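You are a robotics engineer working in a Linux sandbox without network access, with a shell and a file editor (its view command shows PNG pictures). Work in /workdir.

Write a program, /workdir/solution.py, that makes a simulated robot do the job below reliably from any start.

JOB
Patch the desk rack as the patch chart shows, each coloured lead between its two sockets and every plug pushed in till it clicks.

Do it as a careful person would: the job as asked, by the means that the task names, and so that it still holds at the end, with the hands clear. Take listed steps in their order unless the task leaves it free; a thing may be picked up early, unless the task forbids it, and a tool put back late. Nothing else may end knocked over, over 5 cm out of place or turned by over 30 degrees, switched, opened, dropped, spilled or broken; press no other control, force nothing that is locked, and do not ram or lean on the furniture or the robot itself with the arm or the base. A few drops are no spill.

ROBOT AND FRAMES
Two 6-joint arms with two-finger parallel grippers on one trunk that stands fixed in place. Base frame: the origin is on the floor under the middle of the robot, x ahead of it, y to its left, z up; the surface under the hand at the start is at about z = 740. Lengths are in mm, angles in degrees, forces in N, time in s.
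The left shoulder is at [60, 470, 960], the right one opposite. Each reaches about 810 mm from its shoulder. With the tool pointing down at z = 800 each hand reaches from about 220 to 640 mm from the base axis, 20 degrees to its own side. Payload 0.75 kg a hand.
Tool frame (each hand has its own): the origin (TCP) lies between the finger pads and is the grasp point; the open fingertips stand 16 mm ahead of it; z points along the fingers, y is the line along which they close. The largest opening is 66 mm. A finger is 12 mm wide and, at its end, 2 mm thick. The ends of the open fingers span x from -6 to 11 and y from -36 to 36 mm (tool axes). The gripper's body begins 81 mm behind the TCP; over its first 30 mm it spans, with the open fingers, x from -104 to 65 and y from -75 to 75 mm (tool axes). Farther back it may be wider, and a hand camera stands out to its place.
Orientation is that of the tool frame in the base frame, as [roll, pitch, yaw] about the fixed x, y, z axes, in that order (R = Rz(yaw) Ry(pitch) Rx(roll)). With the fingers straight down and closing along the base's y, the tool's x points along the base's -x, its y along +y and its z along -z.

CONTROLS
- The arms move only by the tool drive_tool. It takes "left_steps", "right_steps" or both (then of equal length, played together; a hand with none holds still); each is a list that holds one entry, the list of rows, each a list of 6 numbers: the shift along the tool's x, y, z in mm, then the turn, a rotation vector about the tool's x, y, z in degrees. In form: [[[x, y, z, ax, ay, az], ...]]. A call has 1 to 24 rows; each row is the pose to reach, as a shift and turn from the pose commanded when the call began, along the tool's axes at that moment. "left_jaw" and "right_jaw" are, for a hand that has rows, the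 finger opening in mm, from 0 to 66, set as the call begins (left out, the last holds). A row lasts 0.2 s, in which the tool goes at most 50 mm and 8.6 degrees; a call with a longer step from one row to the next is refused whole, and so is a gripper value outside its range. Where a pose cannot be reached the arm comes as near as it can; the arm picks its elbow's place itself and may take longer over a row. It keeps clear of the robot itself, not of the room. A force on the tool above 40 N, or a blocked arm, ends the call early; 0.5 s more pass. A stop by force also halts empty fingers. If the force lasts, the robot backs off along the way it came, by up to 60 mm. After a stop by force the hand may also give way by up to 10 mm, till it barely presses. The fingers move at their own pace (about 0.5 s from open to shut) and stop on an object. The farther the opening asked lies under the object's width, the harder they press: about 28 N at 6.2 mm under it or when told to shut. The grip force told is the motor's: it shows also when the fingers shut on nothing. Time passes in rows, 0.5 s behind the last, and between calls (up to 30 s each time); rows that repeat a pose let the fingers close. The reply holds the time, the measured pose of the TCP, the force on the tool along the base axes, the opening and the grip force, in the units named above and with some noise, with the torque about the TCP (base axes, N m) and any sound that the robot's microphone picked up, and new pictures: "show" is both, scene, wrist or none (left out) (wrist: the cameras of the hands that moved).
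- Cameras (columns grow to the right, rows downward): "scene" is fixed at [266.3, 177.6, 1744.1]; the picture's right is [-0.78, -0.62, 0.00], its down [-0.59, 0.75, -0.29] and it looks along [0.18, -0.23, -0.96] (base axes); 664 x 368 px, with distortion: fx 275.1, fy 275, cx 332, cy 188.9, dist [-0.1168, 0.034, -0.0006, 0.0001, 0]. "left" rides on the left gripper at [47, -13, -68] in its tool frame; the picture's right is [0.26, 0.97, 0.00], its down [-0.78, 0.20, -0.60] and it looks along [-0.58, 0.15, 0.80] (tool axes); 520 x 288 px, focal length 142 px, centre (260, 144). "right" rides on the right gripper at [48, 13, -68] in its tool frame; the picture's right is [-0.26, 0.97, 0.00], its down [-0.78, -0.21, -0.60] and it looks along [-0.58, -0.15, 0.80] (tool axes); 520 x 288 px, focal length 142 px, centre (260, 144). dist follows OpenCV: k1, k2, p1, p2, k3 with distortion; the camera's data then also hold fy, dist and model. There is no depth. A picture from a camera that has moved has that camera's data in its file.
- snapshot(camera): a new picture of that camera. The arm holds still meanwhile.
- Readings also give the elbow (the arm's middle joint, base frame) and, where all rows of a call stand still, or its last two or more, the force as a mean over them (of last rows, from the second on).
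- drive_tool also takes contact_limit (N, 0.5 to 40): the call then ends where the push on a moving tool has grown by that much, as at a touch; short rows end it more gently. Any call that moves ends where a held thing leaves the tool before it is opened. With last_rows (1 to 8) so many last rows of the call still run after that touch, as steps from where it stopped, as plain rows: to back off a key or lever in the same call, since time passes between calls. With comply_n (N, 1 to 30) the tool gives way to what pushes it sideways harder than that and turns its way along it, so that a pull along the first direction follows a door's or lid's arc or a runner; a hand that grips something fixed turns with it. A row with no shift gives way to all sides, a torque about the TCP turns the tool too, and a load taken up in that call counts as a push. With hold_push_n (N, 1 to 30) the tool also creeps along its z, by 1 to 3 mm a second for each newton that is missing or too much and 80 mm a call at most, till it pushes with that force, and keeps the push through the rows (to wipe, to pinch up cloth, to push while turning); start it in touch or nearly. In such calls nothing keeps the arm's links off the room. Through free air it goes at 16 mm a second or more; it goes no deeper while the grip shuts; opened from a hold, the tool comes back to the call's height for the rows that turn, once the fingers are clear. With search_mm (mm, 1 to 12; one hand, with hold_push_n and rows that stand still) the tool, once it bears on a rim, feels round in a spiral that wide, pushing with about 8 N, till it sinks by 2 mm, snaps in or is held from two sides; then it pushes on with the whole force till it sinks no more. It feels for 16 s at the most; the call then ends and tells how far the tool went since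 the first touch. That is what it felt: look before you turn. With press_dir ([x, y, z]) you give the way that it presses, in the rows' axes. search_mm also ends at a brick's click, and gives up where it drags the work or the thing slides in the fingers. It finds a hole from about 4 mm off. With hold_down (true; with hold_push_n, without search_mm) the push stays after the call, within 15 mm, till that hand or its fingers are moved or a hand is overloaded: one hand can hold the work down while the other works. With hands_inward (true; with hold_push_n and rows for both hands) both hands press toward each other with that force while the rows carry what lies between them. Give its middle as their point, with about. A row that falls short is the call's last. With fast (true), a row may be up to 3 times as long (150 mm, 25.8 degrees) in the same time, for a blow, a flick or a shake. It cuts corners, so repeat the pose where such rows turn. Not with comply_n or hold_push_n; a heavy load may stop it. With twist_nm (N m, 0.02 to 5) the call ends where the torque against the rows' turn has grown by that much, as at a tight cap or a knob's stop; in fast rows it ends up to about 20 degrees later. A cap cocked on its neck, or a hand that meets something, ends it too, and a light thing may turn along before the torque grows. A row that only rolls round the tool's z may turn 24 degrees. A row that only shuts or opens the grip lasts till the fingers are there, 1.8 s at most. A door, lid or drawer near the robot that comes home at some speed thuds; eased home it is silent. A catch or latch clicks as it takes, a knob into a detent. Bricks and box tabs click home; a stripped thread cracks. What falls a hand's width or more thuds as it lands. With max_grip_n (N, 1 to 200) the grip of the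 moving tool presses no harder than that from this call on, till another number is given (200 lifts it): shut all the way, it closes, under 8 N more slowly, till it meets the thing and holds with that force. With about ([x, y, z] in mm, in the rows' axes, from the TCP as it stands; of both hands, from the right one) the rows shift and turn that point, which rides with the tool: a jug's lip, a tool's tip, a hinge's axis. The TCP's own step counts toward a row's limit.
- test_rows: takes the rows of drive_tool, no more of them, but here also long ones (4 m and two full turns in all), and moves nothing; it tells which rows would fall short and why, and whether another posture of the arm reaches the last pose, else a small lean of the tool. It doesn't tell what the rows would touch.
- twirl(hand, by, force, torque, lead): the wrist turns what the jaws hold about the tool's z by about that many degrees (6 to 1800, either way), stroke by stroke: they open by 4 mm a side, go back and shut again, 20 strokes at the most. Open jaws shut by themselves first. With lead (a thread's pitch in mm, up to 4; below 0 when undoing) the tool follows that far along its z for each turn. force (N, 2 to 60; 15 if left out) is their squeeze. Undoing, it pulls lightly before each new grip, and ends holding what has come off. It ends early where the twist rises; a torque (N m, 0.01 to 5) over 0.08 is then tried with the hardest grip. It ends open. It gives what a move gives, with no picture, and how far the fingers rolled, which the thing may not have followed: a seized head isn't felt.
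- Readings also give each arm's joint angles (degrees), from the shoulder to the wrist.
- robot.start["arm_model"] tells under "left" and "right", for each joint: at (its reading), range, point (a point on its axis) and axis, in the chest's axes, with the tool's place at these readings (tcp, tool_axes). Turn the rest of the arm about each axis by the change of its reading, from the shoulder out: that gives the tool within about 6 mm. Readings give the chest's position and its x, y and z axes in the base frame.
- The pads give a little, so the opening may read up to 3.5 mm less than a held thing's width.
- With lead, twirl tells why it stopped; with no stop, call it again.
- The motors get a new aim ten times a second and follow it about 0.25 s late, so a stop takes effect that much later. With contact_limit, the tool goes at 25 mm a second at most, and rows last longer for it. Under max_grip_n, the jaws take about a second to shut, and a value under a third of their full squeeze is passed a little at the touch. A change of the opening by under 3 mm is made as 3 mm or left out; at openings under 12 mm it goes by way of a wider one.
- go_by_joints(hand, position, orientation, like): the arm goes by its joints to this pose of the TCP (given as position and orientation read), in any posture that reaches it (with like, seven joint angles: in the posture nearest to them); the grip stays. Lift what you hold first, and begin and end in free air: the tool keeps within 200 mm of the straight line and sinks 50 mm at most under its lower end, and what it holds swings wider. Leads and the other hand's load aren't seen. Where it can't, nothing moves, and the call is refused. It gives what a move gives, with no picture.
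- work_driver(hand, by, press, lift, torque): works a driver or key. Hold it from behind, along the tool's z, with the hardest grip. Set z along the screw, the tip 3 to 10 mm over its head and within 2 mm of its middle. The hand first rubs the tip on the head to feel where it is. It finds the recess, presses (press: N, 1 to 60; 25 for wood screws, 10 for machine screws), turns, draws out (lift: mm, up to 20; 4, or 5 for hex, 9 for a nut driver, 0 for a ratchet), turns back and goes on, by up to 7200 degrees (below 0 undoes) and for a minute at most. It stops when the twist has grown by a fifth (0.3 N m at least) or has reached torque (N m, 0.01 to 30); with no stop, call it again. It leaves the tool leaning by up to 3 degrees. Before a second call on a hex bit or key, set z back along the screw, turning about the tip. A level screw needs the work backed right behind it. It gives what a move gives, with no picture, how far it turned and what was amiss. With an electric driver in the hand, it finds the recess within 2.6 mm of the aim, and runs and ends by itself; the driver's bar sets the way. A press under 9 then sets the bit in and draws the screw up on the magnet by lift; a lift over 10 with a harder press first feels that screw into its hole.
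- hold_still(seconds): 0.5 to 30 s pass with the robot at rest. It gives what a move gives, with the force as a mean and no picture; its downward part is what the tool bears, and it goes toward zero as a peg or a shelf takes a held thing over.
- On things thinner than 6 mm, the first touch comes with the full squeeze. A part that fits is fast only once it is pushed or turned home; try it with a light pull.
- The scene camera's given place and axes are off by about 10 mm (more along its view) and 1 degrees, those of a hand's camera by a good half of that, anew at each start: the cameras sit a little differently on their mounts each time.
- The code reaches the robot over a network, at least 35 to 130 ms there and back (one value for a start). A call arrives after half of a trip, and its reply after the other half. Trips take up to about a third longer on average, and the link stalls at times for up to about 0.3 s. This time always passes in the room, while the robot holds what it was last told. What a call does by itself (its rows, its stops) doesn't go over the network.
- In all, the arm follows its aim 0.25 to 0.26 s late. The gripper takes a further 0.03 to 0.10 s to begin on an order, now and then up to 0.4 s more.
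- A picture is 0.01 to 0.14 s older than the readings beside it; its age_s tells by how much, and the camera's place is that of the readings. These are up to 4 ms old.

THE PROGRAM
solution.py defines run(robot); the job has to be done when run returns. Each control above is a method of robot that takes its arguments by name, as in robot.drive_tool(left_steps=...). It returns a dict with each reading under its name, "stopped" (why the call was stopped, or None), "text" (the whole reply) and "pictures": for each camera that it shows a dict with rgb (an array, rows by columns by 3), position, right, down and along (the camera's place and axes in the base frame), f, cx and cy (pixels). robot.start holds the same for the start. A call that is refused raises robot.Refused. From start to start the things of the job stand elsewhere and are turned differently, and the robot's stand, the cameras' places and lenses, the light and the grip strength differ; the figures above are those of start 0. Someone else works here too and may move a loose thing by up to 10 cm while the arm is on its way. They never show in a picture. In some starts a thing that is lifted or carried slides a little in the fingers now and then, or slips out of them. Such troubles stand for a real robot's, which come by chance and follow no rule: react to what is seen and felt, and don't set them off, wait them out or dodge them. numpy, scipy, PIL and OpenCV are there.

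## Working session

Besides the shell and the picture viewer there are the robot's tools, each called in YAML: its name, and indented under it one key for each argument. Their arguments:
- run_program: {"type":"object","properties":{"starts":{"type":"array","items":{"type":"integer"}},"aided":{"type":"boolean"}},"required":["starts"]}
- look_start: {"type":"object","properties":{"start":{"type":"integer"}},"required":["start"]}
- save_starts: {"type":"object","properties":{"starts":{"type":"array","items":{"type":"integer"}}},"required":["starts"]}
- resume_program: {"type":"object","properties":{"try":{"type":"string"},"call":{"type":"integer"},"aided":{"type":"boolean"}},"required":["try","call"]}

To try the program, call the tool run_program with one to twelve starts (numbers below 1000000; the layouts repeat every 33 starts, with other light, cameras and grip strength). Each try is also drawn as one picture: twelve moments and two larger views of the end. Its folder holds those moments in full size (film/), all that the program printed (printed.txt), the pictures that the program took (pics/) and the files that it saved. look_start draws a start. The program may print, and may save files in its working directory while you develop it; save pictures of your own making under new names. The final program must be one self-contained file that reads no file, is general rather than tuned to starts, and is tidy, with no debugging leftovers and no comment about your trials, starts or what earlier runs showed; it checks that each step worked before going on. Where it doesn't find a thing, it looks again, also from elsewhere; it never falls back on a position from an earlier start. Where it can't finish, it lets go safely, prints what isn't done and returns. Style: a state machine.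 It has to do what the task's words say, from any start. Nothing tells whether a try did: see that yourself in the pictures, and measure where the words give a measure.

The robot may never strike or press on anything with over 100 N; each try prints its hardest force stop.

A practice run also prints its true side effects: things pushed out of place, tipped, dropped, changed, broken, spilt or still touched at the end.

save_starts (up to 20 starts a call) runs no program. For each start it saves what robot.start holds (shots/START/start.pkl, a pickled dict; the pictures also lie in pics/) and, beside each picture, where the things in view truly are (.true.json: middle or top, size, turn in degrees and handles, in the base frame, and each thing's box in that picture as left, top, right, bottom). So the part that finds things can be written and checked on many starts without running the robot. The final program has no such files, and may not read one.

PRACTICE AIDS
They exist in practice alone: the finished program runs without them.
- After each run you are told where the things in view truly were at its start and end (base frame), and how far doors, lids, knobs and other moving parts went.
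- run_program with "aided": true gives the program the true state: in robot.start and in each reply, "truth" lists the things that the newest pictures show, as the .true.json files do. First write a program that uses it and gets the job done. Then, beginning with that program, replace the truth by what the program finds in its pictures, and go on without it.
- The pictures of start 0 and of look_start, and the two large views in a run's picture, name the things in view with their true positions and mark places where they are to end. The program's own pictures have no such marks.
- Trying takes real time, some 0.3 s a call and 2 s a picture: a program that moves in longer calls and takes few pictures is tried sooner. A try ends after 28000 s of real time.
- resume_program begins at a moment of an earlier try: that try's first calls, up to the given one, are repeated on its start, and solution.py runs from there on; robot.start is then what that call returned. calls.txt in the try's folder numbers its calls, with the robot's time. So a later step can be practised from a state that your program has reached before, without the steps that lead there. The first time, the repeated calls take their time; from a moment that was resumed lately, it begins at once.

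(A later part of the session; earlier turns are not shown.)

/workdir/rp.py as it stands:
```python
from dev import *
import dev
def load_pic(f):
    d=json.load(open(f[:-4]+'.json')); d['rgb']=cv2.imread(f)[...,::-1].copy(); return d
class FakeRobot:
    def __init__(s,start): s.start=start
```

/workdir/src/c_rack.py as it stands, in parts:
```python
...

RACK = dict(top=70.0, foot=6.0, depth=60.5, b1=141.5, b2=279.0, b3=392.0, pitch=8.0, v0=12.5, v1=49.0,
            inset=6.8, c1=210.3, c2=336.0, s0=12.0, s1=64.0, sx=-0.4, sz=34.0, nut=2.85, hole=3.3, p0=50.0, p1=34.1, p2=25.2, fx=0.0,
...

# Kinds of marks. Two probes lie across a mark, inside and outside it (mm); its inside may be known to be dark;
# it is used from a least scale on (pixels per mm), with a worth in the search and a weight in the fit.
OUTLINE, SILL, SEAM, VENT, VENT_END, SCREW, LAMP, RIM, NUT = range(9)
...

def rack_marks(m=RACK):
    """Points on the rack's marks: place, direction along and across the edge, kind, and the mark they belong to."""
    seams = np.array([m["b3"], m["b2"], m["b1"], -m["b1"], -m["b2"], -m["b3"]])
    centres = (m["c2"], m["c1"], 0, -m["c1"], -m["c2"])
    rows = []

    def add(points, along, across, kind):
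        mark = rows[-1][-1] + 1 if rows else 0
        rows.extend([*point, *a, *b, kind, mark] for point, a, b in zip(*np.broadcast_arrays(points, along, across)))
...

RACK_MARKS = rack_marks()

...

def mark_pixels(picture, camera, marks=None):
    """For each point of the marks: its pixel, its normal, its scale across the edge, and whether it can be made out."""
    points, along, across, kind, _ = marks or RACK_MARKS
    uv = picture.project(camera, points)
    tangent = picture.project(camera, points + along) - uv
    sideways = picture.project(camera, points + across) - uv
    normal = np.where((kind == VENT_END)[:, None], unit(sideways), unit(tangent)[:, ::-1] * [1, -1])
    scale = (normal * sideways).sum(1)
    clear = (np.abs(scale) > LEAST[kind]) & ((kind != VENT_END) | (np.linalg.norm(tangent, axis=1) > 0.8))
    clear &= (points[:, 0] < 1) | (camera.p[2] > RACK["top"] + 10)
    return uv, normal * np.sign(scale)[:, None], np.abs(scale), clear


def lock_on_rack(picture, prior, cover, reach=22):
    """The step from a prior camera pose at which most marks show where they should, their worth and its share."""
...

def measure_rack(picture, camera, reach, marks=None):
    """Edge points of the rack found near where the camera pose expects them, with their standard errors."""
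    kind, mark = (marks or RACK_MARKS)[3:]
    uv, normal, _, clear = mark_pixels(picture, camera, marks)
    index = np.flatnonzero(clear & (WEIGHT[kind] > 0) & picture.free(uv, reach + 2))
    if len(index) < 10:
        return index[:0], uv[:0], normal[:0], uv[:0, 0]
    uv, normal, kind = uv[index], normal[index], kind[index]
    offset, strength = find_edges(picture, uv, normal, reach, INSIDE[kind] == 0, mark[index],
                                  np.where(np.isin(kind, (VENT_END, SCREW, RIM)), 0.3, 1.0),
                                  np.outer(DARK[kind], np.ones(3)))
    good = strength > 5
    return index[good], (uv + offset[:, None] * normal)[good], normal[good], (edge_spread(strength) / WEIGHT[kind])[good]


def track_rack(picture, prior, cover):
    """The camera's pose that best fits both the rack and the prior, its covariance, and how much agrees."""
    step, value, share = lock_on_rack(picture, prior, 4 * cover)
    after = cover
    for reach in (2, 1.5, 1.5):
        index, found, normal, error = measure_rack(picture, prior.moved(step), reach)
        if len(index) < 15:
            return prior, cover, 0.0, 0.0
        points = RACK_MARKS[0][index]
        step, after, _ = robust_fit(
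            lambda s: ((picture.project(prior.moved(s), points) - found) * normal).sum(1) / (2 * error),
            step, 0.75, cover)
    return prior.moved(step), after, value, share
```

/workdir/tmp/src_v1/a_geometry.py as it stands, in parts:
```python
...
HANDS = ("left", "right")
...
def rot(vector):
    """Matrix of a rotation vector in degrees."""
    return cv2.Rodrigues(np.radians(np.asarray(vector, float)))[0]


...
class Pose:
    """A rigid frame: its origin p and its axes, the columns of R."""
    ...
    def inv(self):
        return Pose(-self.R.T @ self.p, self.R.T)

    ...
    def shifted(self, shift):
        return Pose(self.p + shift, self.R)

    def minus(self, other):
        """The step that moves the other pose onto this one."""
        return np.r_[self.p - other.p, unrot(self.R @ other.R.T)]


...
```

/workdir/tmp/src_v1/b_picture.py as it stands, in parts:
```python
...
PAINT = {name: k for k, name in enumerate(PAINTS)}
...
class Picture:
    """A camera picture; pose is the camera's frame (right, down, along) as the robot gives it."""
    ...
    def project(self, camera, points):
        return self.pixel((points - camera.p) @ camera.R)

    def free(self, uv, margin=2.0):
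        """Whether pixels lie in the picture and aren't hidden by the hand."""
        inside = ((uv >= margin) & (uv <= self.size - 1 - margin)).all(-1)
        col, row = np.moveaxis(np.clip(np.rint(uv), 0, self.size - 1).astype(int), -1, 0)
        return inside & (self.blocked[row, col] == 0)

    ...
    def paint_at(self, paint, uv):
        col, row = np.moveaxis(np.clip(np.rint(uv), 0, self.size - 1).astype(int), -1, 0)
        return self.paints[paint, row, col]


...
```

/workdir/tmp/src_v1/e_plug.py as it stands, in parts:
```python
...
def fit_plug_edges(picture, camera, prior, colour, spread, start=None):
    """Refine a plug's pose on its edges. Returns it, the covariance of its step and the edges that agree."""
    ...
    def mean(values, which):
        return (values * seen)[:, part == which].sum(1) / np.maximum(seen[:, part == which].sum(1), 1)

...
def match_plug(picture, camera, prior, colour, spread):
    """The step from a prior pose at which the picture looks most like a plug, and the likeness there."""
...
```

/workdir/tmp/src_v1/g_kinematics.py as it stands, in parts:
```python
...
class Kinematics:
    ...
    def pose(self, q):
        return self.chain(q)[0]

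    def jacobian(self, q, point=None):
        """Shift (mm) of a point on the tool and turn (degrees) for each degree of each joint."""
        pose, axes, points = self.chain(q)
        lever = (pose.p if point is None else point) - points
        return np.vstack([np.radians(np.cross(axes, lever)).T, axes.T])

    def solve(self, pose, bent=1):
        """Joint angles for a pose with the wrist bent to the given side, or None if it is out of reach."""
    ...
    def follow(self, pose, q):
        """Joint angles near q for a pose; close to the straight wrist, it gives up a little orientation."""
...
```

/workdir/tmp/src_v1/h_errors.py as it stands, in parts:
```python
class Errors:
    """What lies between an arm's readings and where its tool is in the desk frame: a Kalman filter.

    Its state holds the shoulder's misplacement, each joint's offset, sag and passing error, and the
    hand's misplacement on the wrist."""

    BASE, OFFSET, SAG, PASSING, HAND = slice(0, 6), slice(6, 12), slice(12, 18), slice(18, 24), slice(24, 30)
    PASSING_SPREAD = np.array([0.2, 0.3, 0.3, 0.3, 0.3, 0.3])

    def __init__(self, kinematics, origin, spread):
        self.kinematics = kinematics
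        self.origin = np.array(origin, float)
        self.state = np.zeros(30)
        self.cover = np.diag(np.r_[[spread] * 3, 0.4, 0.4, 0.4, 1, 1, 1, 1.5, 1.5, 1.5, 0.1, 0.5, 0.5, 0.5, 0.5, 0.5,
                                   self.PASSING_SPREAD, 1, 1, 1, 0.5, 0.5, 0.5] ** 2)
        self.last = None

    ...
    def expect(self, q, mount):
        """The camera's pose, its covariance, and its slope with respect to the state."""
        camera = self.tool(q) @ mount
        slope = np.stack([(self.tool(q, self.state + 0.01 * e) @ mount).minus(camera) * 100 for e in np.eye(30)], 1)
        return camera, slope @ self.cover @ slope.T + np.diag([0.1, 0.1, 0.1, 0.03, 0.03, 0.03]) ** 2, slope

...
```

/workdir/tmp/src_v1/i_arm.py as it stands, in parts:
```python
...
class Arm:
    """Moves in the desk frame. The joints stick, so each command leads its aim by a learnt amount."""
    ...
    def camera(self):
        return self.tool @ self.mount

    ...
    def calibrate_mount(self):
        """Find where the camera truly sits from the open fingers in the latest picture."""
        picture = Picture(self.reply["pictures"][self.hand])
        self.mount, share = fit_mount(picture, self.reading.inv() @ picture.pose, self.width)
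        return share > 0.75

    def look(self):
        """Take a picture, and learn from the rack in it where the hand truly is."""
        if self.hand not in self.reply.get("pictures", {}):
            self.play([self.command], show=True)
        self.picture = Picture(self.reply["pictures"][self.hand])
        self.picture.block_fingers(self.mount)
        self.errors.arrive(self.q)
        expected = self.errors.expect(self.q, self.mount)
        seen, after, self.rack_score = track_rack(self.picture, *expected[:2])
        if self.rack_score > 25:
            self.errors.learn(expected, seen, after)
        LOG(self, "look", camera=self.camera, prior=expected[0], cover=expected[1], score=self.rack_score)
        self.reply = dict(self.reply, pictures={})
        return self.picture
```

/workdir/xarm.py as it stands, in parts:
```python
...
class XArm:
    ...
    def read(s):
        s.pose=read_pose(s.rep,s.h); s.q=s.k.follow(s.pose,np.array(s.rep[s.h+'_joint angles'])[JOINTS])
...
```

View /workdir/tmp/m.png

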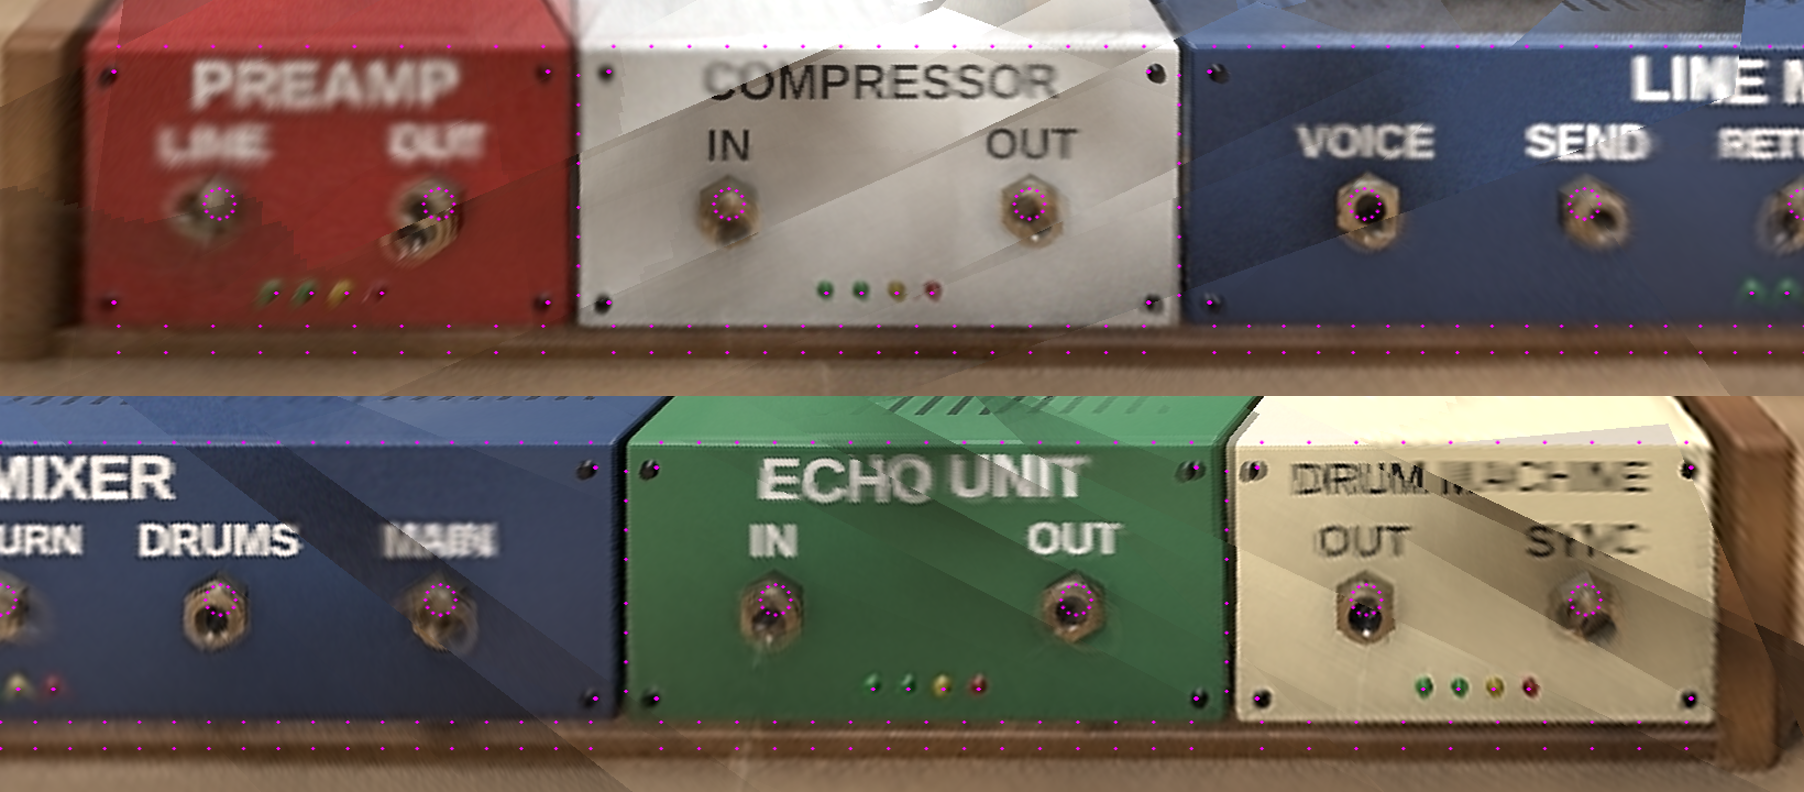

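```bash
cd /workdir; python3 - <<'E'
s=open('src/c_rack.py').read()
a=s.index('RACK = dict'); b=s.index('# Kinds of marks')
s=s[:a]+'''RACK_TOP, RACK_DEPTH = 69.6, 58.9
SEAMS = np.array([391.2, 278.7, 142.15, -142.15, -278.7, -391.2])
MODULES = (("red", 335.3, 10), ("white", 210.3, 13), ("blue", 0.0, 31), ("green", -210.3, 13), ("cream", -335.3, 10))
SOCKETS = np.array([(-3.15, y, 33.85) for y in (360.2, 310.4, 244.45, 176.15, 100, 50, 0,
                                                -50, -100, -176.15, -244.45, -310.4, -360.2)])

'''+s[b:]
a=s.index('def rack_marks'); b=s.index('def mark_pixels')
s=s[:a]+'''def rack_marks():
    """Points on the rack's marks: place, direction along and across the edge, kind, and the mark they belong to."""
    rows = []

    def add(points, along, across, kind):
        mark = rows[-1][-1] + 1 if rows else 0
        rows.extend([*point, *a, *b, kind, mark] for point, a, b in zip(*np.broadcast_arrays(points, along, across)))

    def add_ring(centre, radius, count, kind):
        outward = np.array([rot(360 / count * k * X) @ Y for k in range(count)])
        add(centre + radius * outward, np.cross(X, outward), outward, kind)

    for (_, centre, slots), left, right in zip(MODULES, SEAMS, SEAMS[1:]):
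        for ys in np.linspace(left - 8, right + 8, slots // 4 * 5).reshape(-1, 5):
            add([(-0.65, y, RACK_TOP) for y in ys], Y, X, OUTLINE)
            add([(RACK_DEPTH, y, RACK_TOP) for y in ys], Y, X, OUTLINE)
            add([(0, y, 6) for y in ys], Y, X + Z, OUTLINE)
            add([(-2.1, y, 0) for y in ys], Y, -X - Z, SILL)
        vents = centre + (np.arange(slots) - (slots - 1) / 2) * 8.01
        add([(x, y, RACK_TOP) for y in vents for x in (18, 30, 42)], X, Y, VENT)
        add([(11.9, y, RACK_TOP) for y in vents], Y, -X, VENT_END)
        add([(47.9, y, RACK_TOP) for y in vents], Y, X, VENT_END)
        for y in (left - 6.9, right + 6.9):
            for z in (11.4, 63.9):
                add_ring((-0.5, y, z), 0, 4, SCREW)
        for y in (-12, -4, 4, 12):
            add_ring((-0.7, centre + y, 13.8), 0, 4, LAMP)
    for y in SEAMS[1:-1]:
        for half in (0, 30):
            add([(x + half, y, RACK_TOP) for x in np.linspace(5, 25, 4)], X, Y, SEAM)
            add([(0, y, z + half) for z in np.linspace(13, 33, 4)], Z, Y, SEAM)
    for socket in SOCKETS:
        add_ring(socket, 3.43, 12, RIM)
        add_ring(socket * [0.5, 1, 1], 7.5, 8, NUT)
    rows = np.array(rows)
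    return rows[:, :3], rows[:, 3:6], rows[:, 6:9], rows[:, 9].astype(int), rows[:, 10].astype(int)


RACK_MARKS = rack_marks()


def search_rack(picture, desk_z):
    """Where in the base frame the rack's colours show best in a picture of the whole desk."""
    rows = []
    for (paint, _, _), left, right in zip(MODULES, SEAMS, SEAMS[1:]):
        for y in np.arange(right + 6, left - 5, 16):
            rows += [(x, y, RACK_TOP, PAINT[paint]) for x in (5, 55)]
            rows += [(-15, y, 0, PAINT["wood"]), (RACK_DEPTH + 10, y, RACK_TOP, PAINT["wood"])]
    rows = np.array(rows)
    origins = np.array([(x, y, desk_z) for x in np.arange(380, 720, 6.0) for y in np.arange(-280, 280, 6.0)])
    uv = picture.project(picture.pose, origins[:, None] + rows[:, :3])
    return origins[np.argmax((picture.paint_at(rows[:, 3].astype(int), uv) * picture.free(uv, 0)).sum(1))]


'''+s[b:]
s=s.replace('(picture, camera, marks=None)','(picture, camera)').replace('marks or RACK_MARKS','RACK_MARKS').replace('(RACK_MARKS)[3:]','RACK_MARKS[3:]').replace('reach, marks=None','reach').replace('camera, marks)','camera)').replace('RACK["top"]','RACK_TOP')
open('src/c_rack.py','w').write(s)
E
cat > r6.py <<'E'
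from rp import *
V=[v for v in pickle.load(open('tmp/V4.pkl','rb')) if v['val']>12]
C=np.diag([3,3,3,.6,.6,.6])**2
for v in V:
    c,_,_,_=track_rack(v['pic'],v['cam'],C); v['cam'],v['cov'],v['val'],v['share']=track_rack(v['pic'],c,C*4)
pickle.dump(V,open('tmp/V6.pkl','wb'))
ORG={'0':[556,-60,740],'10':[555,-10,740]}
for v in V:
    if v['run'][:3] in('008',) and v['i'] in (27,35,38,40,41,68,74,75,77,78,79,93,94,110,116,117,119,143,150,151,152,153,154,156,157): continue
    tool=(v['cam']@v['mount'].inv()).shifted(ORG[v['run'].split('start')[1]]); k=v['kin']
    d=tool.minus(k.pose(v['q'])); J=k.jacobian(v['q'])
    print(v['run'][:3],f"{v['i']:3d}",v['h'][0],f"{v['val']:3.0f} {v['share']:.2f}",' '.join(f'{x:4.0f}' for x in v['q']),'|',' '.join(f'{x:5.1f}' for x in d),'|',' '.join(f'{x:.1f}' for x in np.sqrt(np.diag(v['cov']))[:4]))
E
python3 r6.py
```

```text
004   0 r  30 0.37   42   11   82    0   88   41 |   5.2  -1.2   0.1  -0.8   0.1  -0.1 | 2.2 1.9 1.8 0.2
004   0 l  21 0.48   55   32   59    0   90   55 |   1.3   6.2   6.4  -1.8   4.0  -0.7 | 2.3 3.2 2.3 0.3
004   2 l  35 0.42   39   22   93    0   67   38 |   1.1   2.9   5.7  -2.5   3.7   0.6 | 1.1 1.1 1.2 0.1
004   3 l  50 0.48   40   25  102  -20   38   54 |   1.3   7.9   1.4  -1.2   3.1   2.0 | 0.7 0.5 1.0 0.1
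004   4 l  46 0.56   40   31  103  -41   28   74 |   2.8  11.6   0.4  -0.6   2.5   2.9 | 0.5 0.5 0.8 0.1
004   5 l  51 0.54   40   31  103  -43   28   76 |   3.2  12.3  -0.9  -0.7   2.0   2.7 | 0.4 0.4 0.5 0.1
004   6 l  36 0.49   49   41   84  -36   40   75 |   3.5  11.0   0.1  -0.6   3.1   2.2 | 0.4 0.5 0.7 0.1
004   8 l  44 0.44   38   20   92    1   70  -52 |  -1.3   3.1   3.6  -2.5   3.0   0.7 | 0.8 0.9 0.8 0.1
004  10 l  51 0.28   43   17  105  -31   41 -116 |   1.3  10.2  -1.9  -1.0   2.7   2.1 | 0.5 0.3 0.4 0.1
004  11 l  42 0.32   51   20  121 -100   43  -44 |   8.1  19.2   1.6  -0.2   1.3   4.1 | 0.7 0.3 0.7 0.0
004  12 l  56 0.41   43   25  110  -44   29 -101 |   3.9  12.3  -0.7  -0.3   2.0   2.7 | 0.4 0.4 0.3 0.1
004  13 l  42 0.30   38   34   97  -38   29 -112 |   3.4  12.2  -2.1  -1.1   2.0   2.4 | 0.2 0.3 0.2 0.1
005   0 r  30 0.37   42   11   82    0   88   41 |   5.2  -1.2   0.1  -0.8   0.1  -0.1 | 2.2 1.9 1.8 0.2
005   0 l  21 0.46   55   32   59    0   90   55 |   1.5   5.9   6.7  -1.8   4.1  -0.7 | 2.3 3.2 2.3 0.3
005   2 l  46 0.30   48   19   89  -16   60   54 |   1.1   6.6   2.0  -1.4   3.9   0.9 | 1.2 0.9 1.1 0.1
005   8 l  52 0.77   49   41  104 -114   51  147 |   9.6  20.8   2.0  -0.2   1.0   3.7 | 0.2 0.3 0.6 0.1
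005   9 l  65 0.70   55   48   86 -100   51  133 |  10.2  19.8   0.4  -0.2   1.9   3.7 | 0.3 0.2 0.5 0.0
005  10 l  82 0.71   60   59   63  -87   54  116 |  10.0  18.4  -1.9  -0.3   2.6   3.5 | 0.3 0.1 0.4 0.0
005  15 l  56 0.27   48    7  109  -30   48 -115 |   0.9   9.5  -2.3  -0.9   3.1   1.7 | 0.7 0.4 0.6 0.1
005  16 l  55 0.32   57   23   94  -33   50 -104 |   1.9  11.0  -0.8  -0.4   3.1   1.9 | 0.8 0.5 0.7 0.1
005  17 l  61 0.41   43   22  108  -38   33 -107 |   2.4  10.6  -1.1  -0.5   2.2   2.5 | 0.4 0.2 0.3 0.1
005  18 l  28 0.27   24   25  114  -44   16 -116 |   3.2  14.1  -1.8  -0.8   1.5   2.8 | 0.3 0.1 0.3 0.1
005  19 l  40 0.32   33   30  105  -42   24 -111 |   3.3  12.6  -1.5  -0.6   1.7   2.7 | 0.2 0.1 0.2 0.1
005  20 l  50 0.34   40   35   95  -34   27 -111 |   4.2  12.6  -1.5  -1.8   2.1   2.1 | 0.2 0.2 0.2 0.1
005  21 l  40 0.30   44   41   86  -25   22 -110 |   6.0  11.1  -0.5  -0.7   2.2   2.3 | 0.2 0.2 0.2 0.1
005  22 l  26 0.26   48   48   74  -16   17 -110 |   8.3  10.9   0.3  -0.7   2.2   2.0 | 0.2 0.2 0.2 0.1
005  49 l  31 0.29   24  -20  135  -10   47 -151 |  -9.5  13.2  -0.7  -2.5   1.0   0.8 | 4.4 2.8 2.6 0.3
005  50 r  90 0.41   48   17   91  -17   60   54 |   2.9   0.2   1.6  -0.6   0.1   0.1 | 0.9 0.6 0.8 0.1
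005  57 r  59 0.68   47   39  108 -115   51  147 |   0.3   5.7   1.5  -0.1   0.2   1.1 | 0.2 0.2 0.4 0.0
005  63 r  68 0.33   49    8  107  -30   51 -114 |   1.7   1.4   0.7  -0.7  -0.9   0.1 | 0.7 0.4 0.5 0.1
005  64 r  83 0.52   58   24   92  -33   53 -105 |   1.5   1.2   0.9  -0.5  -1.1   0.2 | 0.6 0.4 0.5 0.1
005  65 r  55 0.48   44   23  106  -37   36 -108 |   1.4   2.0   0.4  -0.6  -0.8   0.4 | 0.4 0.4 0.4 0.1
005  66 r  45 0.46    9   20  122  -31   10 -141 |  -0.0   0.8   0.2   0.5  -0.9   0.9 | 0.3 0.2 0.3 0.1
005  67 r  53 0.45   22   23  117  -42   17 -120 |   0.8   2.0  -0.2  -0.6  -0.6   0.6 | 0.2 0.2 0.2 0.1
005  68 r  54 0.39   32   28  107  -41   25 -113 |   0.8   2.2   0.1  -0.8  -0.9   0.4 | 0.2 0.2 0.1 0.1
005  69 r  49 0.38   40   34   97  -37   30 -110 |   0.5   2.2   0.1  -0.8  -0.9   0.3 | 0.2 0.2 0.1 0.1
005  70 r  51 0.38   44   39   88  -30   25 -108 |   0.2   2.2  -0.5  -0.6  -0.6   0.3 | 0.2 0.1 0.1 0.0
005  97 r  26 0.32   27  -21  134  -13   51 -146 |  -2.1  -2.1  -0.1  -1.0  -1.4   0.1 | 3.8 2.0 3.1 0.4
007   0 r  27 0.39   60    8   71   -0  102   60 |   4.5  -3.7   1.3  -0.4   1.2   4.3 | 3.5 4.8 3.3 0.4
007   0 l  23 0.47   51   13   82   -0   85   51 |   1.5   2.0   0.8  -0.4   1.0  -0.5 | 2.8 4.4 2.8 0.4
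007   6 l  46 0.55    3    4  127   -7   41 -142 |   0.7  -0.1  -0.5  -0.3   0.6  -0.3 | 1.7 0.9 1.0 0.2
007  12 l  78 0.34   48    8  132  -96   38  -50 |  -0.3   4.3  -0.2   0.7   0.5   0.3 | 0.7 0.3 0.6 0.0
007  13 l  85 0.39   63   31   95  -74   45  -60 |   1.2   3.4  -1.3   0.7   0.4   0.2 | 0.5 0.3 0.5 0.0
007  14 l  84 0.52   54   28  108  -70   37  -70 |  -0.3   3.7  -0.9   0.6   0.4   0.1 | 0.3 0.2 0.3 0.0
007  15 l  65 0.66   38   18  131  -78   34  -53 |  -0.9   3.7  -1.3   0.3   0.4  -0.1 | 0.4 0.4 0.5 0.1
007  16 l 103 0.50   60   21  115  -77   28  -74 |   0.5   3.5  -0.5   0.5   0.3   0.1 | 0.8 0.4 0.8 0.0
007  17 l  42 0.35   55   42   82  -59   24  -67 |   0.7   2.7  -1.0   0.5   0.2   0.1 | 0.4 0.3 0.3 0.1
007  18 l  35 0.64   47   37   97  -45   33  -98 |   0.4   2.9  -0.8   0.2   0.6  -0.1 | 0.7 0.4 0.6 0.2
007  19 l  37 0.72   31   29  116  -61   18  -93 |  -1.3   3.0   0.3   0.4   0.3   0.1 | 0.6 0.4 0.6 0.2
007  20 l  42 0.33   47   42   87  -37   18  -95 |   0.4   2.6  -0.7   0.4   0.0   0.1 | 0.2 0.1 0.2 0.0
007  21 l  39 0.38   52   52   71  -32   13  -90 |   1.0   2.8  -0.5   0.5   0.0   0.3 | 0.3 0.2 0.3 0.1
007  78 r  49 0.58    3    5  127   -7   41 -142 |   1.2  -0.8  -0.6  -0.5   1.6   4.3 | 1.4 0.6 0.8 0.2
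007  84 r  88 0.37   48    8  131  -95   38  -50 |   5.2  -3.5   0.7  -3.6  -0.3   1.9 | 0.6 0.3 0.6 0.0
007  85 r 104 0.48   62   30   95  -75   45  -60 |   3.7  -3.4   1.1  -3.6  -0.5   1.7 | 0.5 0.3 0.4 0.0
007  86 r 105 0.55   53   28  108  -70   37  -70 |   3.1  -3.1   0.4  -3.4  -0.1   2.4 | 0.3 0.2 0.3 0.0
007  87 r  63 0.70   37   18  131  -79   33  -53 |   3.2  -3.5   0.7  -3.0   0.9   2.8 | 0.5 0.4 0.4 0.1
007  88 r 110 0.56   60   21  116  -78   28  -73 |   4.1  -2.8   1.2  -3.1  -1.3   2.3 | 0.9 0.4 0.9 0.0
007  89 r  64 0.52   55   42   83  -59   24  -67 |   3.3  -2.7  -0.5  -3.1  -1.3   2.3 | 0.4 0.3 0.3 0.1
007  90 r  34 0.59   46   37   97  -45   32  -98 |   2.1  -2.8  -0.6  -2.6   0.5   3.2 | 0.6 0.5 0.5 0.2
007  92 r  48 0.39   47   43   87  -36   19  -96 |   2.1  -2.6  -1.4  -2.6  -0.7   3.0 | 0.2 0.2 0.2 0.1
007  93 r  42 0.43   52   53   71  -31   13  -90 |   2.2  -2.4  -1.3  -2.7  -1.5   2.6 | 0.3 0.2 0.2 0.1
008   7 l  84 0.35   51   13  127  -92   39  -52 |   0.4   3.7  -0.1   0.7   0.3   0.1 | 0.6 0.3 0.6 0.0
008   9 l  81 0.40   60   33   91  -67   41  -67 |   2.0   3.3  -0.7   0.6   0.3   0.1 | 0.5 0.3 0.4 0.0
008  10 l  82 0.50   54   25  111  -67   36  -73 |   0.8   3.5  -0.5   0.5   0.2   0.0 | 0.3 0.2 0.3 0.0
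008  11 l  49 0.42   59   18  106  -38   45  -95 |   1.6   2.4  -1.3   0.3   0.4  -0.2 | 1.4 0.7 1.0 0.2
008  19 l  34 0.57   42   36   98  -36   28 -109 |   1.1   2.7  -0.7  -0.1   0.3  -0.3 | 0.7 0.4 0.7 0.2
008  37 l  41 0.45   40   39   92  -29   30 -117 |   0.3   2.4  -0.7   0.4  -0.4  -0.0 | 0.2 0.3 0.2 0.1
008  42 l  56 0.47   41   33   94  -26   35 -121 |   0.6   2.2  -0.3   0.3  -0.2  -0.0 | 0.2 0.2 0.2 0.1
008  45 l  51 0.41   55   10  117  -40   40  -96 |  -0.1   2.4  -0.3   0.5   0.1   0.0 | 1.3 0.7 1.0 0.2
008  46 l  14 0.48   50   35   97  -41   29 -109 |   2.0   0.9  -3.2   0.0  -0.3  -0.3 | 3.5 4.4 2.7 0.7
008  52 l  14 0.48   50   36   97  -42   30 -107 |   2.5  -1.1  -1.9   0.3   0.2   0.1 | 3.5 4.3 2.6 0.7
008  53 l  32 0.66   36   31  108  -44   23 -106 |  -0.6   3.1   0.5   0.5  -0.0   0.1 | 0.5 0.5 0.5 0.2
008  61 l  39 0.57   35   33  106  -44   23 -107 |  -0.3   3.1   0.4   0.4  -0.1   0.1 | 0.4 0.3 0.3 0.2
008  81 l  53 0.50   35   30  102  -31   31 -122 |  -0.0   2.7  -0.5   0.1  -0.1  -0.1 | 0.2 0.3 0.2 0.1
008  85 r  83 0.36   49    8  128  -88   39  -53 |   4.9  -3.7   0.7  -3.6  -0.1   1.9 | 0.6 0.3 0.6 0.0
008  86 r  89 0.44   59   29   96  -67   39  -64 |   3.6  -3.8   0.6  -3.6  -0.6   2.0 | 0.5 0.3 0.4 0.1
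008  88 r  88 0.50   52   22  115  -67   33  -69 |   3.3  -3.9   0.4  -3.4  -0.4   2.7 | 0.3 0.2 0.3 0.0
008  89 r  54 0.44   47    1  130  -40   34  -98 |   2.9  -3.8  -0.7  -2.7   0.2   3.3 | 1.3 0.7 1.0 0.1
008  90 r  50 0.68   41   25  116  -50   37  -67 |   0.4  -3.8   0.4  -2.9   0.7   3.0 | 0.5 0.3 0.4 0.1
008  91 r  21 0.61   41   30  116  -55   34  -61 |   4.5  -2.3   0.8  -2.4   1.9   3.6 | 2.8 1.5 1.0 0.3
008  95 r  49 0.64   41   27  116  -50   37  -67 |   0.9  -3.8   0.6  -2.8   0.8   3.1 | 0.9 0.4 0.5 0.1
008  96 r  41 0.54   25   26  120  -62   13  -92 |   2.1  -4.4  -0.7  -2.7  -0.1   3.3 | 0.7 0.4 0.5 0.2
008 103 r  52 0.56   24   26  116  -45   15 -111 |   1.2  -3.7  -1.1  -2.7   0.1   3.3 | 0.3 0.3 0.3 0.1
008 115 r  46 0.49   23   29  113  -38   16 -118 |   0.2  -1.6  -0.2  -3.3   0.1   3.1 | 0.2 0.3 0.2 0.1
008 120 r  51 0.43   24   22  114  -29   22 -127 |   1.1  -3.9  -2.0  -2.0   0.4   3.7 | 0.2 0.2 0.2 0.1
008 122 r  68 0.54   58   15  111  -40   43  -91 |   3.7  -4.2   0.1  -2.7   0.4   3.3 | 1.3 0.6 0.9 0.2
008 123 r  18 0.64   52   27  113  -53   31  -77 |   4.9  -0.5   0.7  -2.9   0.7   3.1 | 4.0 3.6 2.1 0.6
008 128 r  19 0.69   52   28  112  -54   31  -77 |   5.1  -3.4  -0.5  -2.4   0.4   3.6 | 3.9 1.9 1.6 0.4
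008 129 r  40 0.47   40   34  103  -43   23  -99 |   1.4  -3.3  -0.4  -2.9  -0.0   3.2 | 0.6 0.3 0.3 0.2
008 136 r  41 0.39   39   35  101  -39   23 -105 |   1.5  -3.3  -0.8  -2.8  -0.2   3.2 | 0.2 0.2 0.2 0.1
008 149 r  37 0.31   38   36   98  -36   24 -108 |   1.5  -3.1  -1.0  -2.8  -0.2   3.2 | 0.1 0.2 0.1 0.1
008 158 r  48 0.32   38   32   96  -29   30 -115 |   0.5  -4.7  -0.7  -1.6  -0.4   3.6 | 0.2 0.2 0.2 0.1
```

```bash
cd /workdir; cat > r7.py <<'E'
from rp import *
V=[v for v in pickle.load(open('tmp/V6.pkl','rb')) if v['val']>20 and not(v['run'][:3]=='008' and v['i'] in (38,40,41,42,75,77,78,79,81,115,116,117,119,120,152,153,154,156,157,158))]
ORG={'0':[556,-60,740],'10':[555,-10,740]}
for key in sorted({(v['run'].split('start')[1],v['h']) for v in V}):
    W=[v for v in V if (v['run'].split('start')[1],v['h'])==key]
    er=Errors(W[0]['kin'],ORG[key[0]],3)
    sp=np.r_[[3]*3,[.2]*3,1,1,1,3,3,3,.01,.5,.5,.5,.5,.5,[.001]*6,1,1,1,.5,.5,.5]
    for k,x in [a.split('=') for a in sys.argv[1:]]: sp[eval('slice('+k+')')]=float(x)
    L=[np.linalg.inv(np.linalg.cholesky(v['cov']+np.diag([.3,.3,.3,.1,.1,.1])**2)) for v in W]
    def res(x): return np.concatenate([l@(er.tool(v['q'],x)@v['mount']).minus(v['cam']) for l,v in zip(L,W)]+[x/sp])
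    s=least_squares(res,np.zeros(30),loss='soft_l1',f_scale=2)
    print(key,len(W),'chi',np.sqrt(np.mean(s.fun[:-30]**2))); print(np.delete(s.x.reshape(5,6),3,0))
    D=np.array([er.tool(v['q'],s.x).minus(v['cam']@v['mount'].inv()) for v in W if v['cov'][0,0]<.5]); print('rms',D.std(0),'max',np.abs(D).max(0))
E
python3 r7.py; python3 r7.py 3,6=.001 12,18=.001
```

```text
('0', 'left') 25 chi 1.2702570692777204
[[ 3.24  3.82  1.49 -0.44  0.5   0.04]
 [-1.09 -0.26 -0.34  3.33  1.38 -1.68]
 [ 0.   -0.07 -0.01 -0.34 -0.03  0.01]
 [-0.21 -0.3   0.66  0.08  0.08  0.04]]
rms [0.37 0.42 0.61 0.3  0.21 0.17] max [0.91 0.97 1.44 1.11 0.43 0.39]
('0', 'right') 13 chi 1.4415039433140957
[[ 0.64  1.67  1.12 -0.07  0.12  0.01]
 [ 0.14  0.02 -0.39 -1.16  0.    0.42]
 [-0.   -0.06 -0.39 -0.27 -0.03  0.02]
 [-0.49 -0.02 -0.26 -0.12  0.48  0.01]]
rms [0.2  0.49 0.18 0.37 0.18 0.11] max [0.41 1.3  0.4  1.13 0.43 0.3 ]
('10', 'left') 25 chi 0.811983156755113
[[ 0.94  0.5   2.31  0.01 -0.1   0.01]
 [-0.14 -0.02  0.49  0.42 -0.26 -0.54]
 [ 0.   -0.04  0.06 -0.09  0.03 -0.19]
 [ 0.28 -0.37  0.79  0.22  0.27  0.01]]
rms [0.45 0.23 0.47 0.14 0.19 0.1 ] max [1.08 0.56 1.21 0.37 0.47 0.25]
('10', 'right') 28 chi 0.8682593857577069
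[[ 3.8  -1.49  2.68  0.02  0.27  0.01]
 [ 0.14  0.08  0.07  0.03  0.8  -4.02]
 [ 0.    0.11  0.06 -0.21 -0.14 -0.04]
 [-0.6   0.47  1.18 -0.09  0.31 -0.09]]
rms [0.39 0.35 0.27 0.14 0.19 0.08] max [1.18 0.83 0.67 0.29 0.34 0.21]
('0', 'left') 25 chi 1.6876162151414749
[[ 5.33  4.62  0.26 -0.    0.    0.  ]
 [-0.79 -0.43  0.1   3.7   1.21 -1.31]
 [-0.    0.    0.   -0.   -0.    0.  ]
 [-0.02 -0.37  0.77  0.07 -0.09  0.04]]
rms [0.36 0.51 1.   0.29 0.34 0.16] max [0.71 1.32 1.79 1.13 0.9  0.38]
('0', 'right') 13 chi 1.487970766967645
[[ 1.25  1.19  0.97 -0.   -0.    0.  ]
 [ 0.24  0.23 -0.06 -1.1   0.07  0.5 ]
 [-0.   -0.   -0.   -0.   -0.    0.  ]
 [-0.56  0.02 -0.48 -0.1   0.47  0.01]]
rms [0.2  0.54 0.2  0.34 0.22 0.12] max [0.33 1.49 0.48 1.03 0.56 0.33]
('10', 'left') 25 chi 0.8268085083797092
[[ 1.16  0.51  2.52  0.   -0.    0.  ]
 [-0.16 -0.    0.41  0.43 -0.25 -0.56]
 [-0.   -0.   -0.   -0.    0.   -0.  ]
 [ 0.11 -0.45  0.65  0.24  0.31  0.02]]
rms [0.44 0.24 0.48 0.14 0.19 0.1 ] max [1.12 0.6  1.13 0.37 0.49 0.25]
('10', 'right') 28 chi 0.9721733364958098
[[ 2.9  -1.38  1.16  0.    0.    0.  ]
 [ 0.13 -0.05  0.06  0.08  0.77 -4.  ]
 [ 0.    0.    0.   -0.   -0.   -0.  ]
 [-0.49  0.27  1.45 -0.08  0.1  -0.09]]
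rms [0.48 0.38 0.35 0.15 0.2  0.08] max [1.3  0.88 0.89 0.27 0.38 0.17]
```

```bash
cd /workdir; python3 - <<'E'
s=open('src/h_errors.py').read()
s=s.replace("np.array([0.2, 0.3, 0.3, 0.3, 0.3, 0.3])","np.array([0.06, 0.06, 0.1, 0.25, 0.15, 0.15])")
s=s.replace("[spread] * 3, 0.4, 0.4, 0.4, 1, 1, 1, 1.5, 1.5, 1.5, 0.1, 0.5, 0.5, 0.5, 0.5, 0.5,","[spread] * 3, 0.2, 0.2, 0.2, 1, 1, 1, 3, 3, 3, 0.01, 0.3, 0.3, 0.3, 0.3, 0.3,")
s=s.replace("np.diag([0.1, 0.1, 0.1, 0.03, 0.03, 0.03]) ** 2","np.diag([0.25, 0.25, 0.25, 0.08, 0.08, 0.08]) ** 2")
open('src/h_errors.py','w').write(s)
s=open('src/c_rack.py').read()
s=s.replace("lock_on_rack(picture, prior, 4 * cover)","lock_on_rack(picture, prior, 2 * cover + np.diag([1.5, 1.5, 1.5, 0.4, 0.4, 0.4]) ** 2)")
open('src/c_rack.py','w').write(s)
s=open('src/i_arm.py').read()
s=s.replace("""        seen, after, self.rack_score = track_rack(self.picture, *expected[:2])
        if self.rack_score > 25:""","""        seen, after, self.rack_score, self.rack_share = track_rack(self.picture, *expected[:2])
        if self.rack_score > 12 and self.rack_share > 0.2:""")
open('src/i_arm.py','w').write(s)
E
cat > r1.py <<'E'
from rp import *
st=pickle.load(open('shots/10/start.pkl','rb')); dev.LOG=lambda *a,**k:None
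org=np.array([561.66,5.64,738.]); out={}
G={13:('yellow',[-116.81,245.5,7],-11.5),46:('red',[-60.5,115.4,7],-10),90:('green',[-79.2,-286.3,7],-26),123:('blue',[-109.4,-163.5,7],-2)}
for h in HANDS:
    a=Arm(FakeRobot(st),h); nom=a.reading.inv()@Picture(st['pictures'][h]).pose
    a.calibrate_mount(); a.errors=Errors(a.kinematics,org,15); a.look(); plug=None
    for f in sorted(glob.glob(f'runs/008_start10/pics/*_{h}.png'))[1:]:
        d=load_pic(f); rd=Picture(d).pose@nom.inv(); a.q=a.kinematics.follow(rd,a.kinematics.solve(rd,1)); a.reply={'pictures':{h:d}}
        pr=a.camera; a.look(); n=int(f.split('/')[-1][:3]); out[n]=dict(h=h,f=f,q=a.q.copy(),cam=(a.camera.p,a.camera.R),mount=(a.mount.p,a.mount.R),read=(rd.p,rd.R),score=a.rack_score)
        s=''
        if n in G: colour=G[n][0]; plug=Pose(G[n][1],rot(G[n][2]*Z)); held=None; k=0
        if n in (45,122): plug=None
        if plug is not None:
            k+=1; prior=plug if held is None else a.tool@held; sp=np.array([4,4,3,.1,3,3] if k==1 else [1.5,1.5,1.5,.1,3,2])
            step,val=match_plug(a.picture,a.camera,prior,colour,sp); plug,cov,m=fit_plug_edges(a.picture,a.camera,prior,colour,sp,step)
            if k>=4: held=a.tool.inv()@plug
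            if n in (40,78,117,156): held=None;k=-9
            s=f'{colour} {m} tip {plug.p} mid {plug([-45,0,0])} ax {np.degrees(plug.R[1:,0])} {np.sqrt(np.diag(cov))[[2,4]]}'; out[n]['plug']=(plug.p,plug.R); out[n]['colour']=colour
        print(n,round(a.rack_score),f'{a.rack_share:.2f}',a.camera.minus(pr)[:3],s)
pickle.dump(out,open('tmp/r8.pkl','wb'))
E
python3 r1.py
```

```text
7 82 0.34 [-3.38  5.61  0.32] 
9 81 0.40 [ 0.05 -0.05 -0.13] 
10 83 0.51 [ 0.08 -0.01 -0.28] 
11 49 0.43 [-0.22 -0.02 -0.53] 
13 0 0.00 [ 0.08 -0.03  0.15] yellow 77 tip [-117.49  246.06    8.  ] mid [-161.44  254.96    4.24] ax [-11.32   4.79] [0.25 0.72]
14 0 0.00 [ 0.02 -0.01  0.03] yellow 78 tip [-117.31  246.04    8.13] mid [-161.27  255.16    5.1 ] ax [-11.61   3.85] [0.16 0.5 ]
15 0 0.00 [ 0.01 -0.    0.01] yellow 76 tip [-117.34  246.06    7.42] mid [-161.34  255.26    5.33] ax [-11.71   2.66] [0.14 0.37]
17 0 0.00 [ 0. -0.  0.] yellow 45 tip [-116.69  246.88    7.77] mid [-160.79  255.34    4.81] ax [-10.77   3.77] [0.57 0.66]
18 0 0.00 [ 0.01 -0.    0.02] yellow 57 tip [-117.26  248.15   49.65] mid [-161.47  256.05   46.77] ax [-10.06   3.66] [0.27 0.57]
19 35 0.59 [ 0.1  -0.31 -0.07] yellow 55 tip [-28.49 179.25  29.51] mid [-73.49 179.19  29.04] ax [0.08 0.6 ] [0.28 0.55]
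27 38 0.51 [ 0.   -0.19 -0.16] yellow 50 tip [-14.88 178.33  29.02] mid [-59.87 178.13  28.36] ax [0.26 0.83] [0.49 0.58]
35 38 0.47 [-0.17 -0.12  0.13] yellow 62 tip [ -8.1  178.31  29.54] mid [-53.09 178.5   29.75] ax [-0.25 -0.26] [0.25 0.57]
37 41 0.45 [-0.25 -0.19  0.18] yellow 53 tip [ -3.31 179.08  26.87] mid [-48.31 178.76  26.88] ax [ 0.41 -0.01] [0.49 0.58]
38 46 0.50 [-0.11 -0.01  0.09] yellow 73 tip [ -1.26 178.37  25.03] mid [-46.22 178.85  26.77] ax [-0.62 -2.22] [0.14 0.37]
40 35 0.43 [-0.1  -0.01  0.05] yellow 74 tip [ -1.08 177.23  21.74] mid [-46.03 177.14  23.97] ax [ 0.11 -2.84] [0.13 0.36]
41 46 0.47 [-0.08 -0.04 -0.1 ] yellow 39 tip [ -4.75 183.89  27.86] mid [-48.47 181.12  17.57] ax [ 3.52 13.1 ] [0.25 0.64]
42 55 0.46 [ 0.09 -0.02 -0.04] yellow 46 tip [ -7.87 188.67  24.99] mid [-50.73 181.45  13.34] ax [ 9.2  14.84] [0.56 1.18]
45 49 0.39 [-0.19  0.21 -0.38] 
46 13 0.49 [ 0.16 -0.13  0.22] red 77 tip [-62.25 117.24   7.39] mid [-106.53  124.73    4.5 ] ax [-9.53  3.68] [0.24 0.71]
48 0 0.00 [0.02 0.01 0.02] red 77 tip [-62.46 117.21   7.02] mid [-106.74  124.98    5.15] ax [-9.89  2.38] [0.16 0.43]
49 0 0.00 [0.01 0.01 0.01] red 77 tip [-62.56 117.36   6.88] mid [-106.86  125.11    5.43] ax [-9.87  1.85] [0.13 0.34]
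50 0 0.00 [0.01 0.   0.01] red 47 tip [-62.55 115.55   7.67] mid [-106.76  123.7     5.75] ax [-10.38   2.44] [0.57 0.62]
52 13 0.50 [0.17 0.09 0.11] red 51 tip [-61.63 116.17  44.03] mid [-105.89  123.94   41.77] ax [-9.9   2.87] [0.49 0.57]
53 32 0.67 [-0.15  0.31 -0.01] red 73 tip [-31.59 242.55  30.54] mid [-76.58 242.77  31.02] ax [-0.28 -0.61] [0.13 0.35]
61 40 0.57 [0.08 0.05 0.11] red 57 tip [-13.1  248.88  30.25] mid [-58.09 248.3   29.29] ax [0.73 1.22] [0.49 0.57]
68 43 0.55 [ 0.01  0.01 -0.01] red 56 tip [ -7.62 248.93  28.89] mid [-52.61 248.5   28.2 ] ax [0.55 0.88] [0.5  0.57]
74 45 0.56 [-0.14 -0.16 -0.23] red 55 tip [ -3.88 247.58  27.38] mid [-48.87 247.71  27.79] ax [-0.17 -0.53] [0.27 0.54]
75 43 0.53 [ 0.09  0.05 -0.03] red 76 tip [ -1.31 245.82  25.41] mid [-46.3  245.5   26.07] ax [ 0.4  -0.84] [0.12 0.35]
77 39 0.56 [-0.06 -0.06  0.08] red 55 tip [ -1.24 243.21  23.38] mid [-46.08 243.23  19.5 ] ax [-0.02  4.94] [0.21 0.56]
78 36 0.53 [-0.1   0.05 -0.11] red 53 tip [ -1.25 242.98  23.45] mid [-45.68 242.86  16.29] ax [0.15 9.12] [0.15 0.54]
79 42 0.55 [ 0.19 -0.02 -0.02] red 75 tip [ -2.47 240.79   9.51] mid [-47.38 240.35   6.69] ax [0.56 3.59] [0.1  0.45]
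81 53 0.50 [-0.16 -0.05 -0.22] red 79 tip [ -1.93 240.44   8.81] mid [-46.72 239.92   4.51] ax [0.65 5.47] [0.29 0.76]
85 80 0.34 [-2.85  4.27  1.21] 
86 87 0.43 [-0.65  0.13  1.21] 
88 90 0.51 [-0.59  0.26 -0.28] 
89 56 0.46 [-0.24  0.23 -0.4 ] 
90 50 0.67 [-1.11 -0.38  0.04] green 78 tip [ -80.23 -285.93    7.26] mid [-120.04 -265.06    5.13] ax [-26.57   2.72] [0.29 0.79]
91 21 0.55 [ 0.12  0.2  -0.1 ] green 80 tip [ -80.11 -285.91    6.95] mid [-119.96 -265.07    5.44] ax [-26.53   1.93] [0.18 0.47]
93 17 0.56 [-0.02  0.08 -0.05] green 54 tip [ -80.29 -285.76    7.52] mid [-120.15 -264.91    6.14] ax [-26.55   1.76] [0.54 0.62]
94 16 0.50 [ 0.05  0.02 -0.07] green 31 tip [ -79.95 -285.04    7.8 ] mid [-120.01 -264.57    6.79] ax [-26.06   1.29] [1.07 1.02]
95 47 0.62 [-0.18 -0.31  0.21] green 41 tip [ -82.52 -286.08   43.4 ] mid [-122.41 -265.26   43.01] ax [-26.51   0.49] [0.81 0.8 ]
96 43 0.57 [ 0.02 -0.87 -0.08] green 30 tip [ -30.11 -308.95   33.95] mid [ -75.1  -309.71   33.25] ax [0.96 0.89] [1.07 1.09]
103 53 0.58 [ 0.1   0.03 -0.44] green 34 tip [ -15.41 -312.41   35.08] mid [ -60.39 -312.35   33.81] ax [-0.08  1.62] [0.85 0.9 ]
110 49 0.57 [ 0.38 -0.16 -0.28] green 29 tip [  -6.09 -312.22   33.24] mid [ -51.04 -312.09   31.32] ax [-0.16  2.45] [0.89 0.95]
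115 47 0.50 [-0.22  0.14 -0.05] green 29 tip [  -3.22 -309.65   29.76] mid [ -48.2  -309.18   28.51] ax [-0.59  1.58] [0.89 0.95]
116 44 0.54 [ 0.03  0.06 -0.  ] green 30 tip [  -3.55 -309.33   27.99] mid [ -48.34 -309.12   23.73] ax [-0.26  5.42] [0.75 0.96]
117 45 0.54 [-0.14  0.01 -0.01] green 30 tip [  -3.4  -309.17   28.1 ] mid [ -48.17 -308.57   23.55] ax [-0.76  5.8 ] [0.76 0.99]
119 41 0.46 [ 0.04 -0.04  0.19] green 37 tip [  -5.56 -304.7    28.01] mid [ -49.39 -307.95   18.33] ax [ 4.14 12.32] [0.24 0.75]
120 50 0.43 [-0.21 -0.03 -0.03] green 49 tip [  -7.73 -305.68   15.3 ] mid [ -52.2  -307.38    8.57] ax [2.16 8.57] [0.5  1.22]
122 61 0.47 [ 0.01  0.03 -0.08] 
123 18 0.52 [0.09 0.15 0.13] blue 76 tip [-108.72 -162.66    7.26] mid [-153.61 -161.06    4.59] ax [-2.04  3.39] [0.26 0.78]
125 0 0.00 [ 0.01 -0.01  0.01] blue 77 tip [-108.72 -162.79    6.98] mid [-153.66 -161.29    5.14] ax [-1.92  2.34] [0.2  0.48]
126 0 0.00 [ 0.01 -0.    0.01] blue 78 tip [-108.77 -162.51    6.86] mid [-153.72 -161.18    5.34] ax [-1.7   1.95] [0.13 0.38]
127 0 0.00 [ 0. -0.  0.] blue 29 tip [-109.28 -160.94    7.09] mid [-154.24 -159.53    5.63] ax [-1.81  1.86] [1.06 1.05]
128 20 0.70 [-0.1   0.06 -0.08] blue 31 tip [-106.69 -159.42   48.71] mid [-151.6  -157.54   46.49] ax [-2.4   2.82] [0.67 0.73]
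129 39 0.44 [-0.1   0.1   0.06] blue 29 tip [ -27.99 -174.39   33.63] mid [ -72.98 -174.22   32.76] ax [-0.22  1.11] [0.64 0.7 ]
136 40 0.36 [0.07 0.08 0.09] blue 36 tip [ -14.53 -177.8    36.26] mid [ -59.53 -177.85   35.62] ax [0.06 0.81] [0.67 0.73]
143 45 0.37 [-0.06  0.06  0.09] blue 30 tip [  -5.93 -177.43   36.87] mid [ -50.92 -177.36   35.92] ax [-0.08  1.21] [0.67 0.73]
149 36 0.30 [0.03 0.12 0.05] blue 43 tip [  -1.38 -175.53   34.86] mid [ -46.38 -175.52   34.34] ax [-0.01  0.66] [0.64 0.69]
150 40 0.36 [-0.04  0.14  0.23] blue 33 tip [   4.52 -176.41   35.  ] mid [ -40.46 -176.32   33.85] ax [-0.11  1.47] [0.65 0.73]
151 36 0.33 [-0.06 -0.05 -0.14] blue 26 tip [   9.89 -176.21   34.89] mid [ -35.09 -176.03   33.83] ax [-0.22  1.34] [0.68 0.79]
152 37 0.36 [-0.05  0.07  0.07] blue 28 tip [  12.79 -175.54   31.85] mid [ -32.15 -175.35   29.52] ax [-0.25  2.96] [0.67 0.82]
153 36 0.35 [-0.25  0.15 -0.09] blue 29 tip [  13.94 -174.38   28.87] mid [ -31.05 -174.41   28.21] ax [0.04 0.85] [0.71 0.87]
154 33 0.32 [-0.03  0.03 -0.05] blue 32 tip [  14.16 -173.74   27.24] mid [ -30.84 -173.72   27.1 ] ax [-0.03  0.18] [0.7  0.85]
156 28 0.27 [0.06 0.03 0.1 ] blue 27 tip [  14.44 -173.81   24.05] mid [ -30.55 -173.47   24.98] ax [-0.44 -1.17] [0.64 0.89]
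157 28 0.28 [0.14 0.31 0.41] blue 61 tip [  11.35 -172.82   23.35] mid [ -33.42 -174.13   27.73] ax [ 1.67 -5.57] [0.21 0.52]
158 46 0.30 [-0.15 -0.49 -0.03] blue 71 tip [  13.87 -175.3    31.93] mid [ -31.13 -175.47   31.35] ax [0.22 0.74] [0.4  0.73]
```

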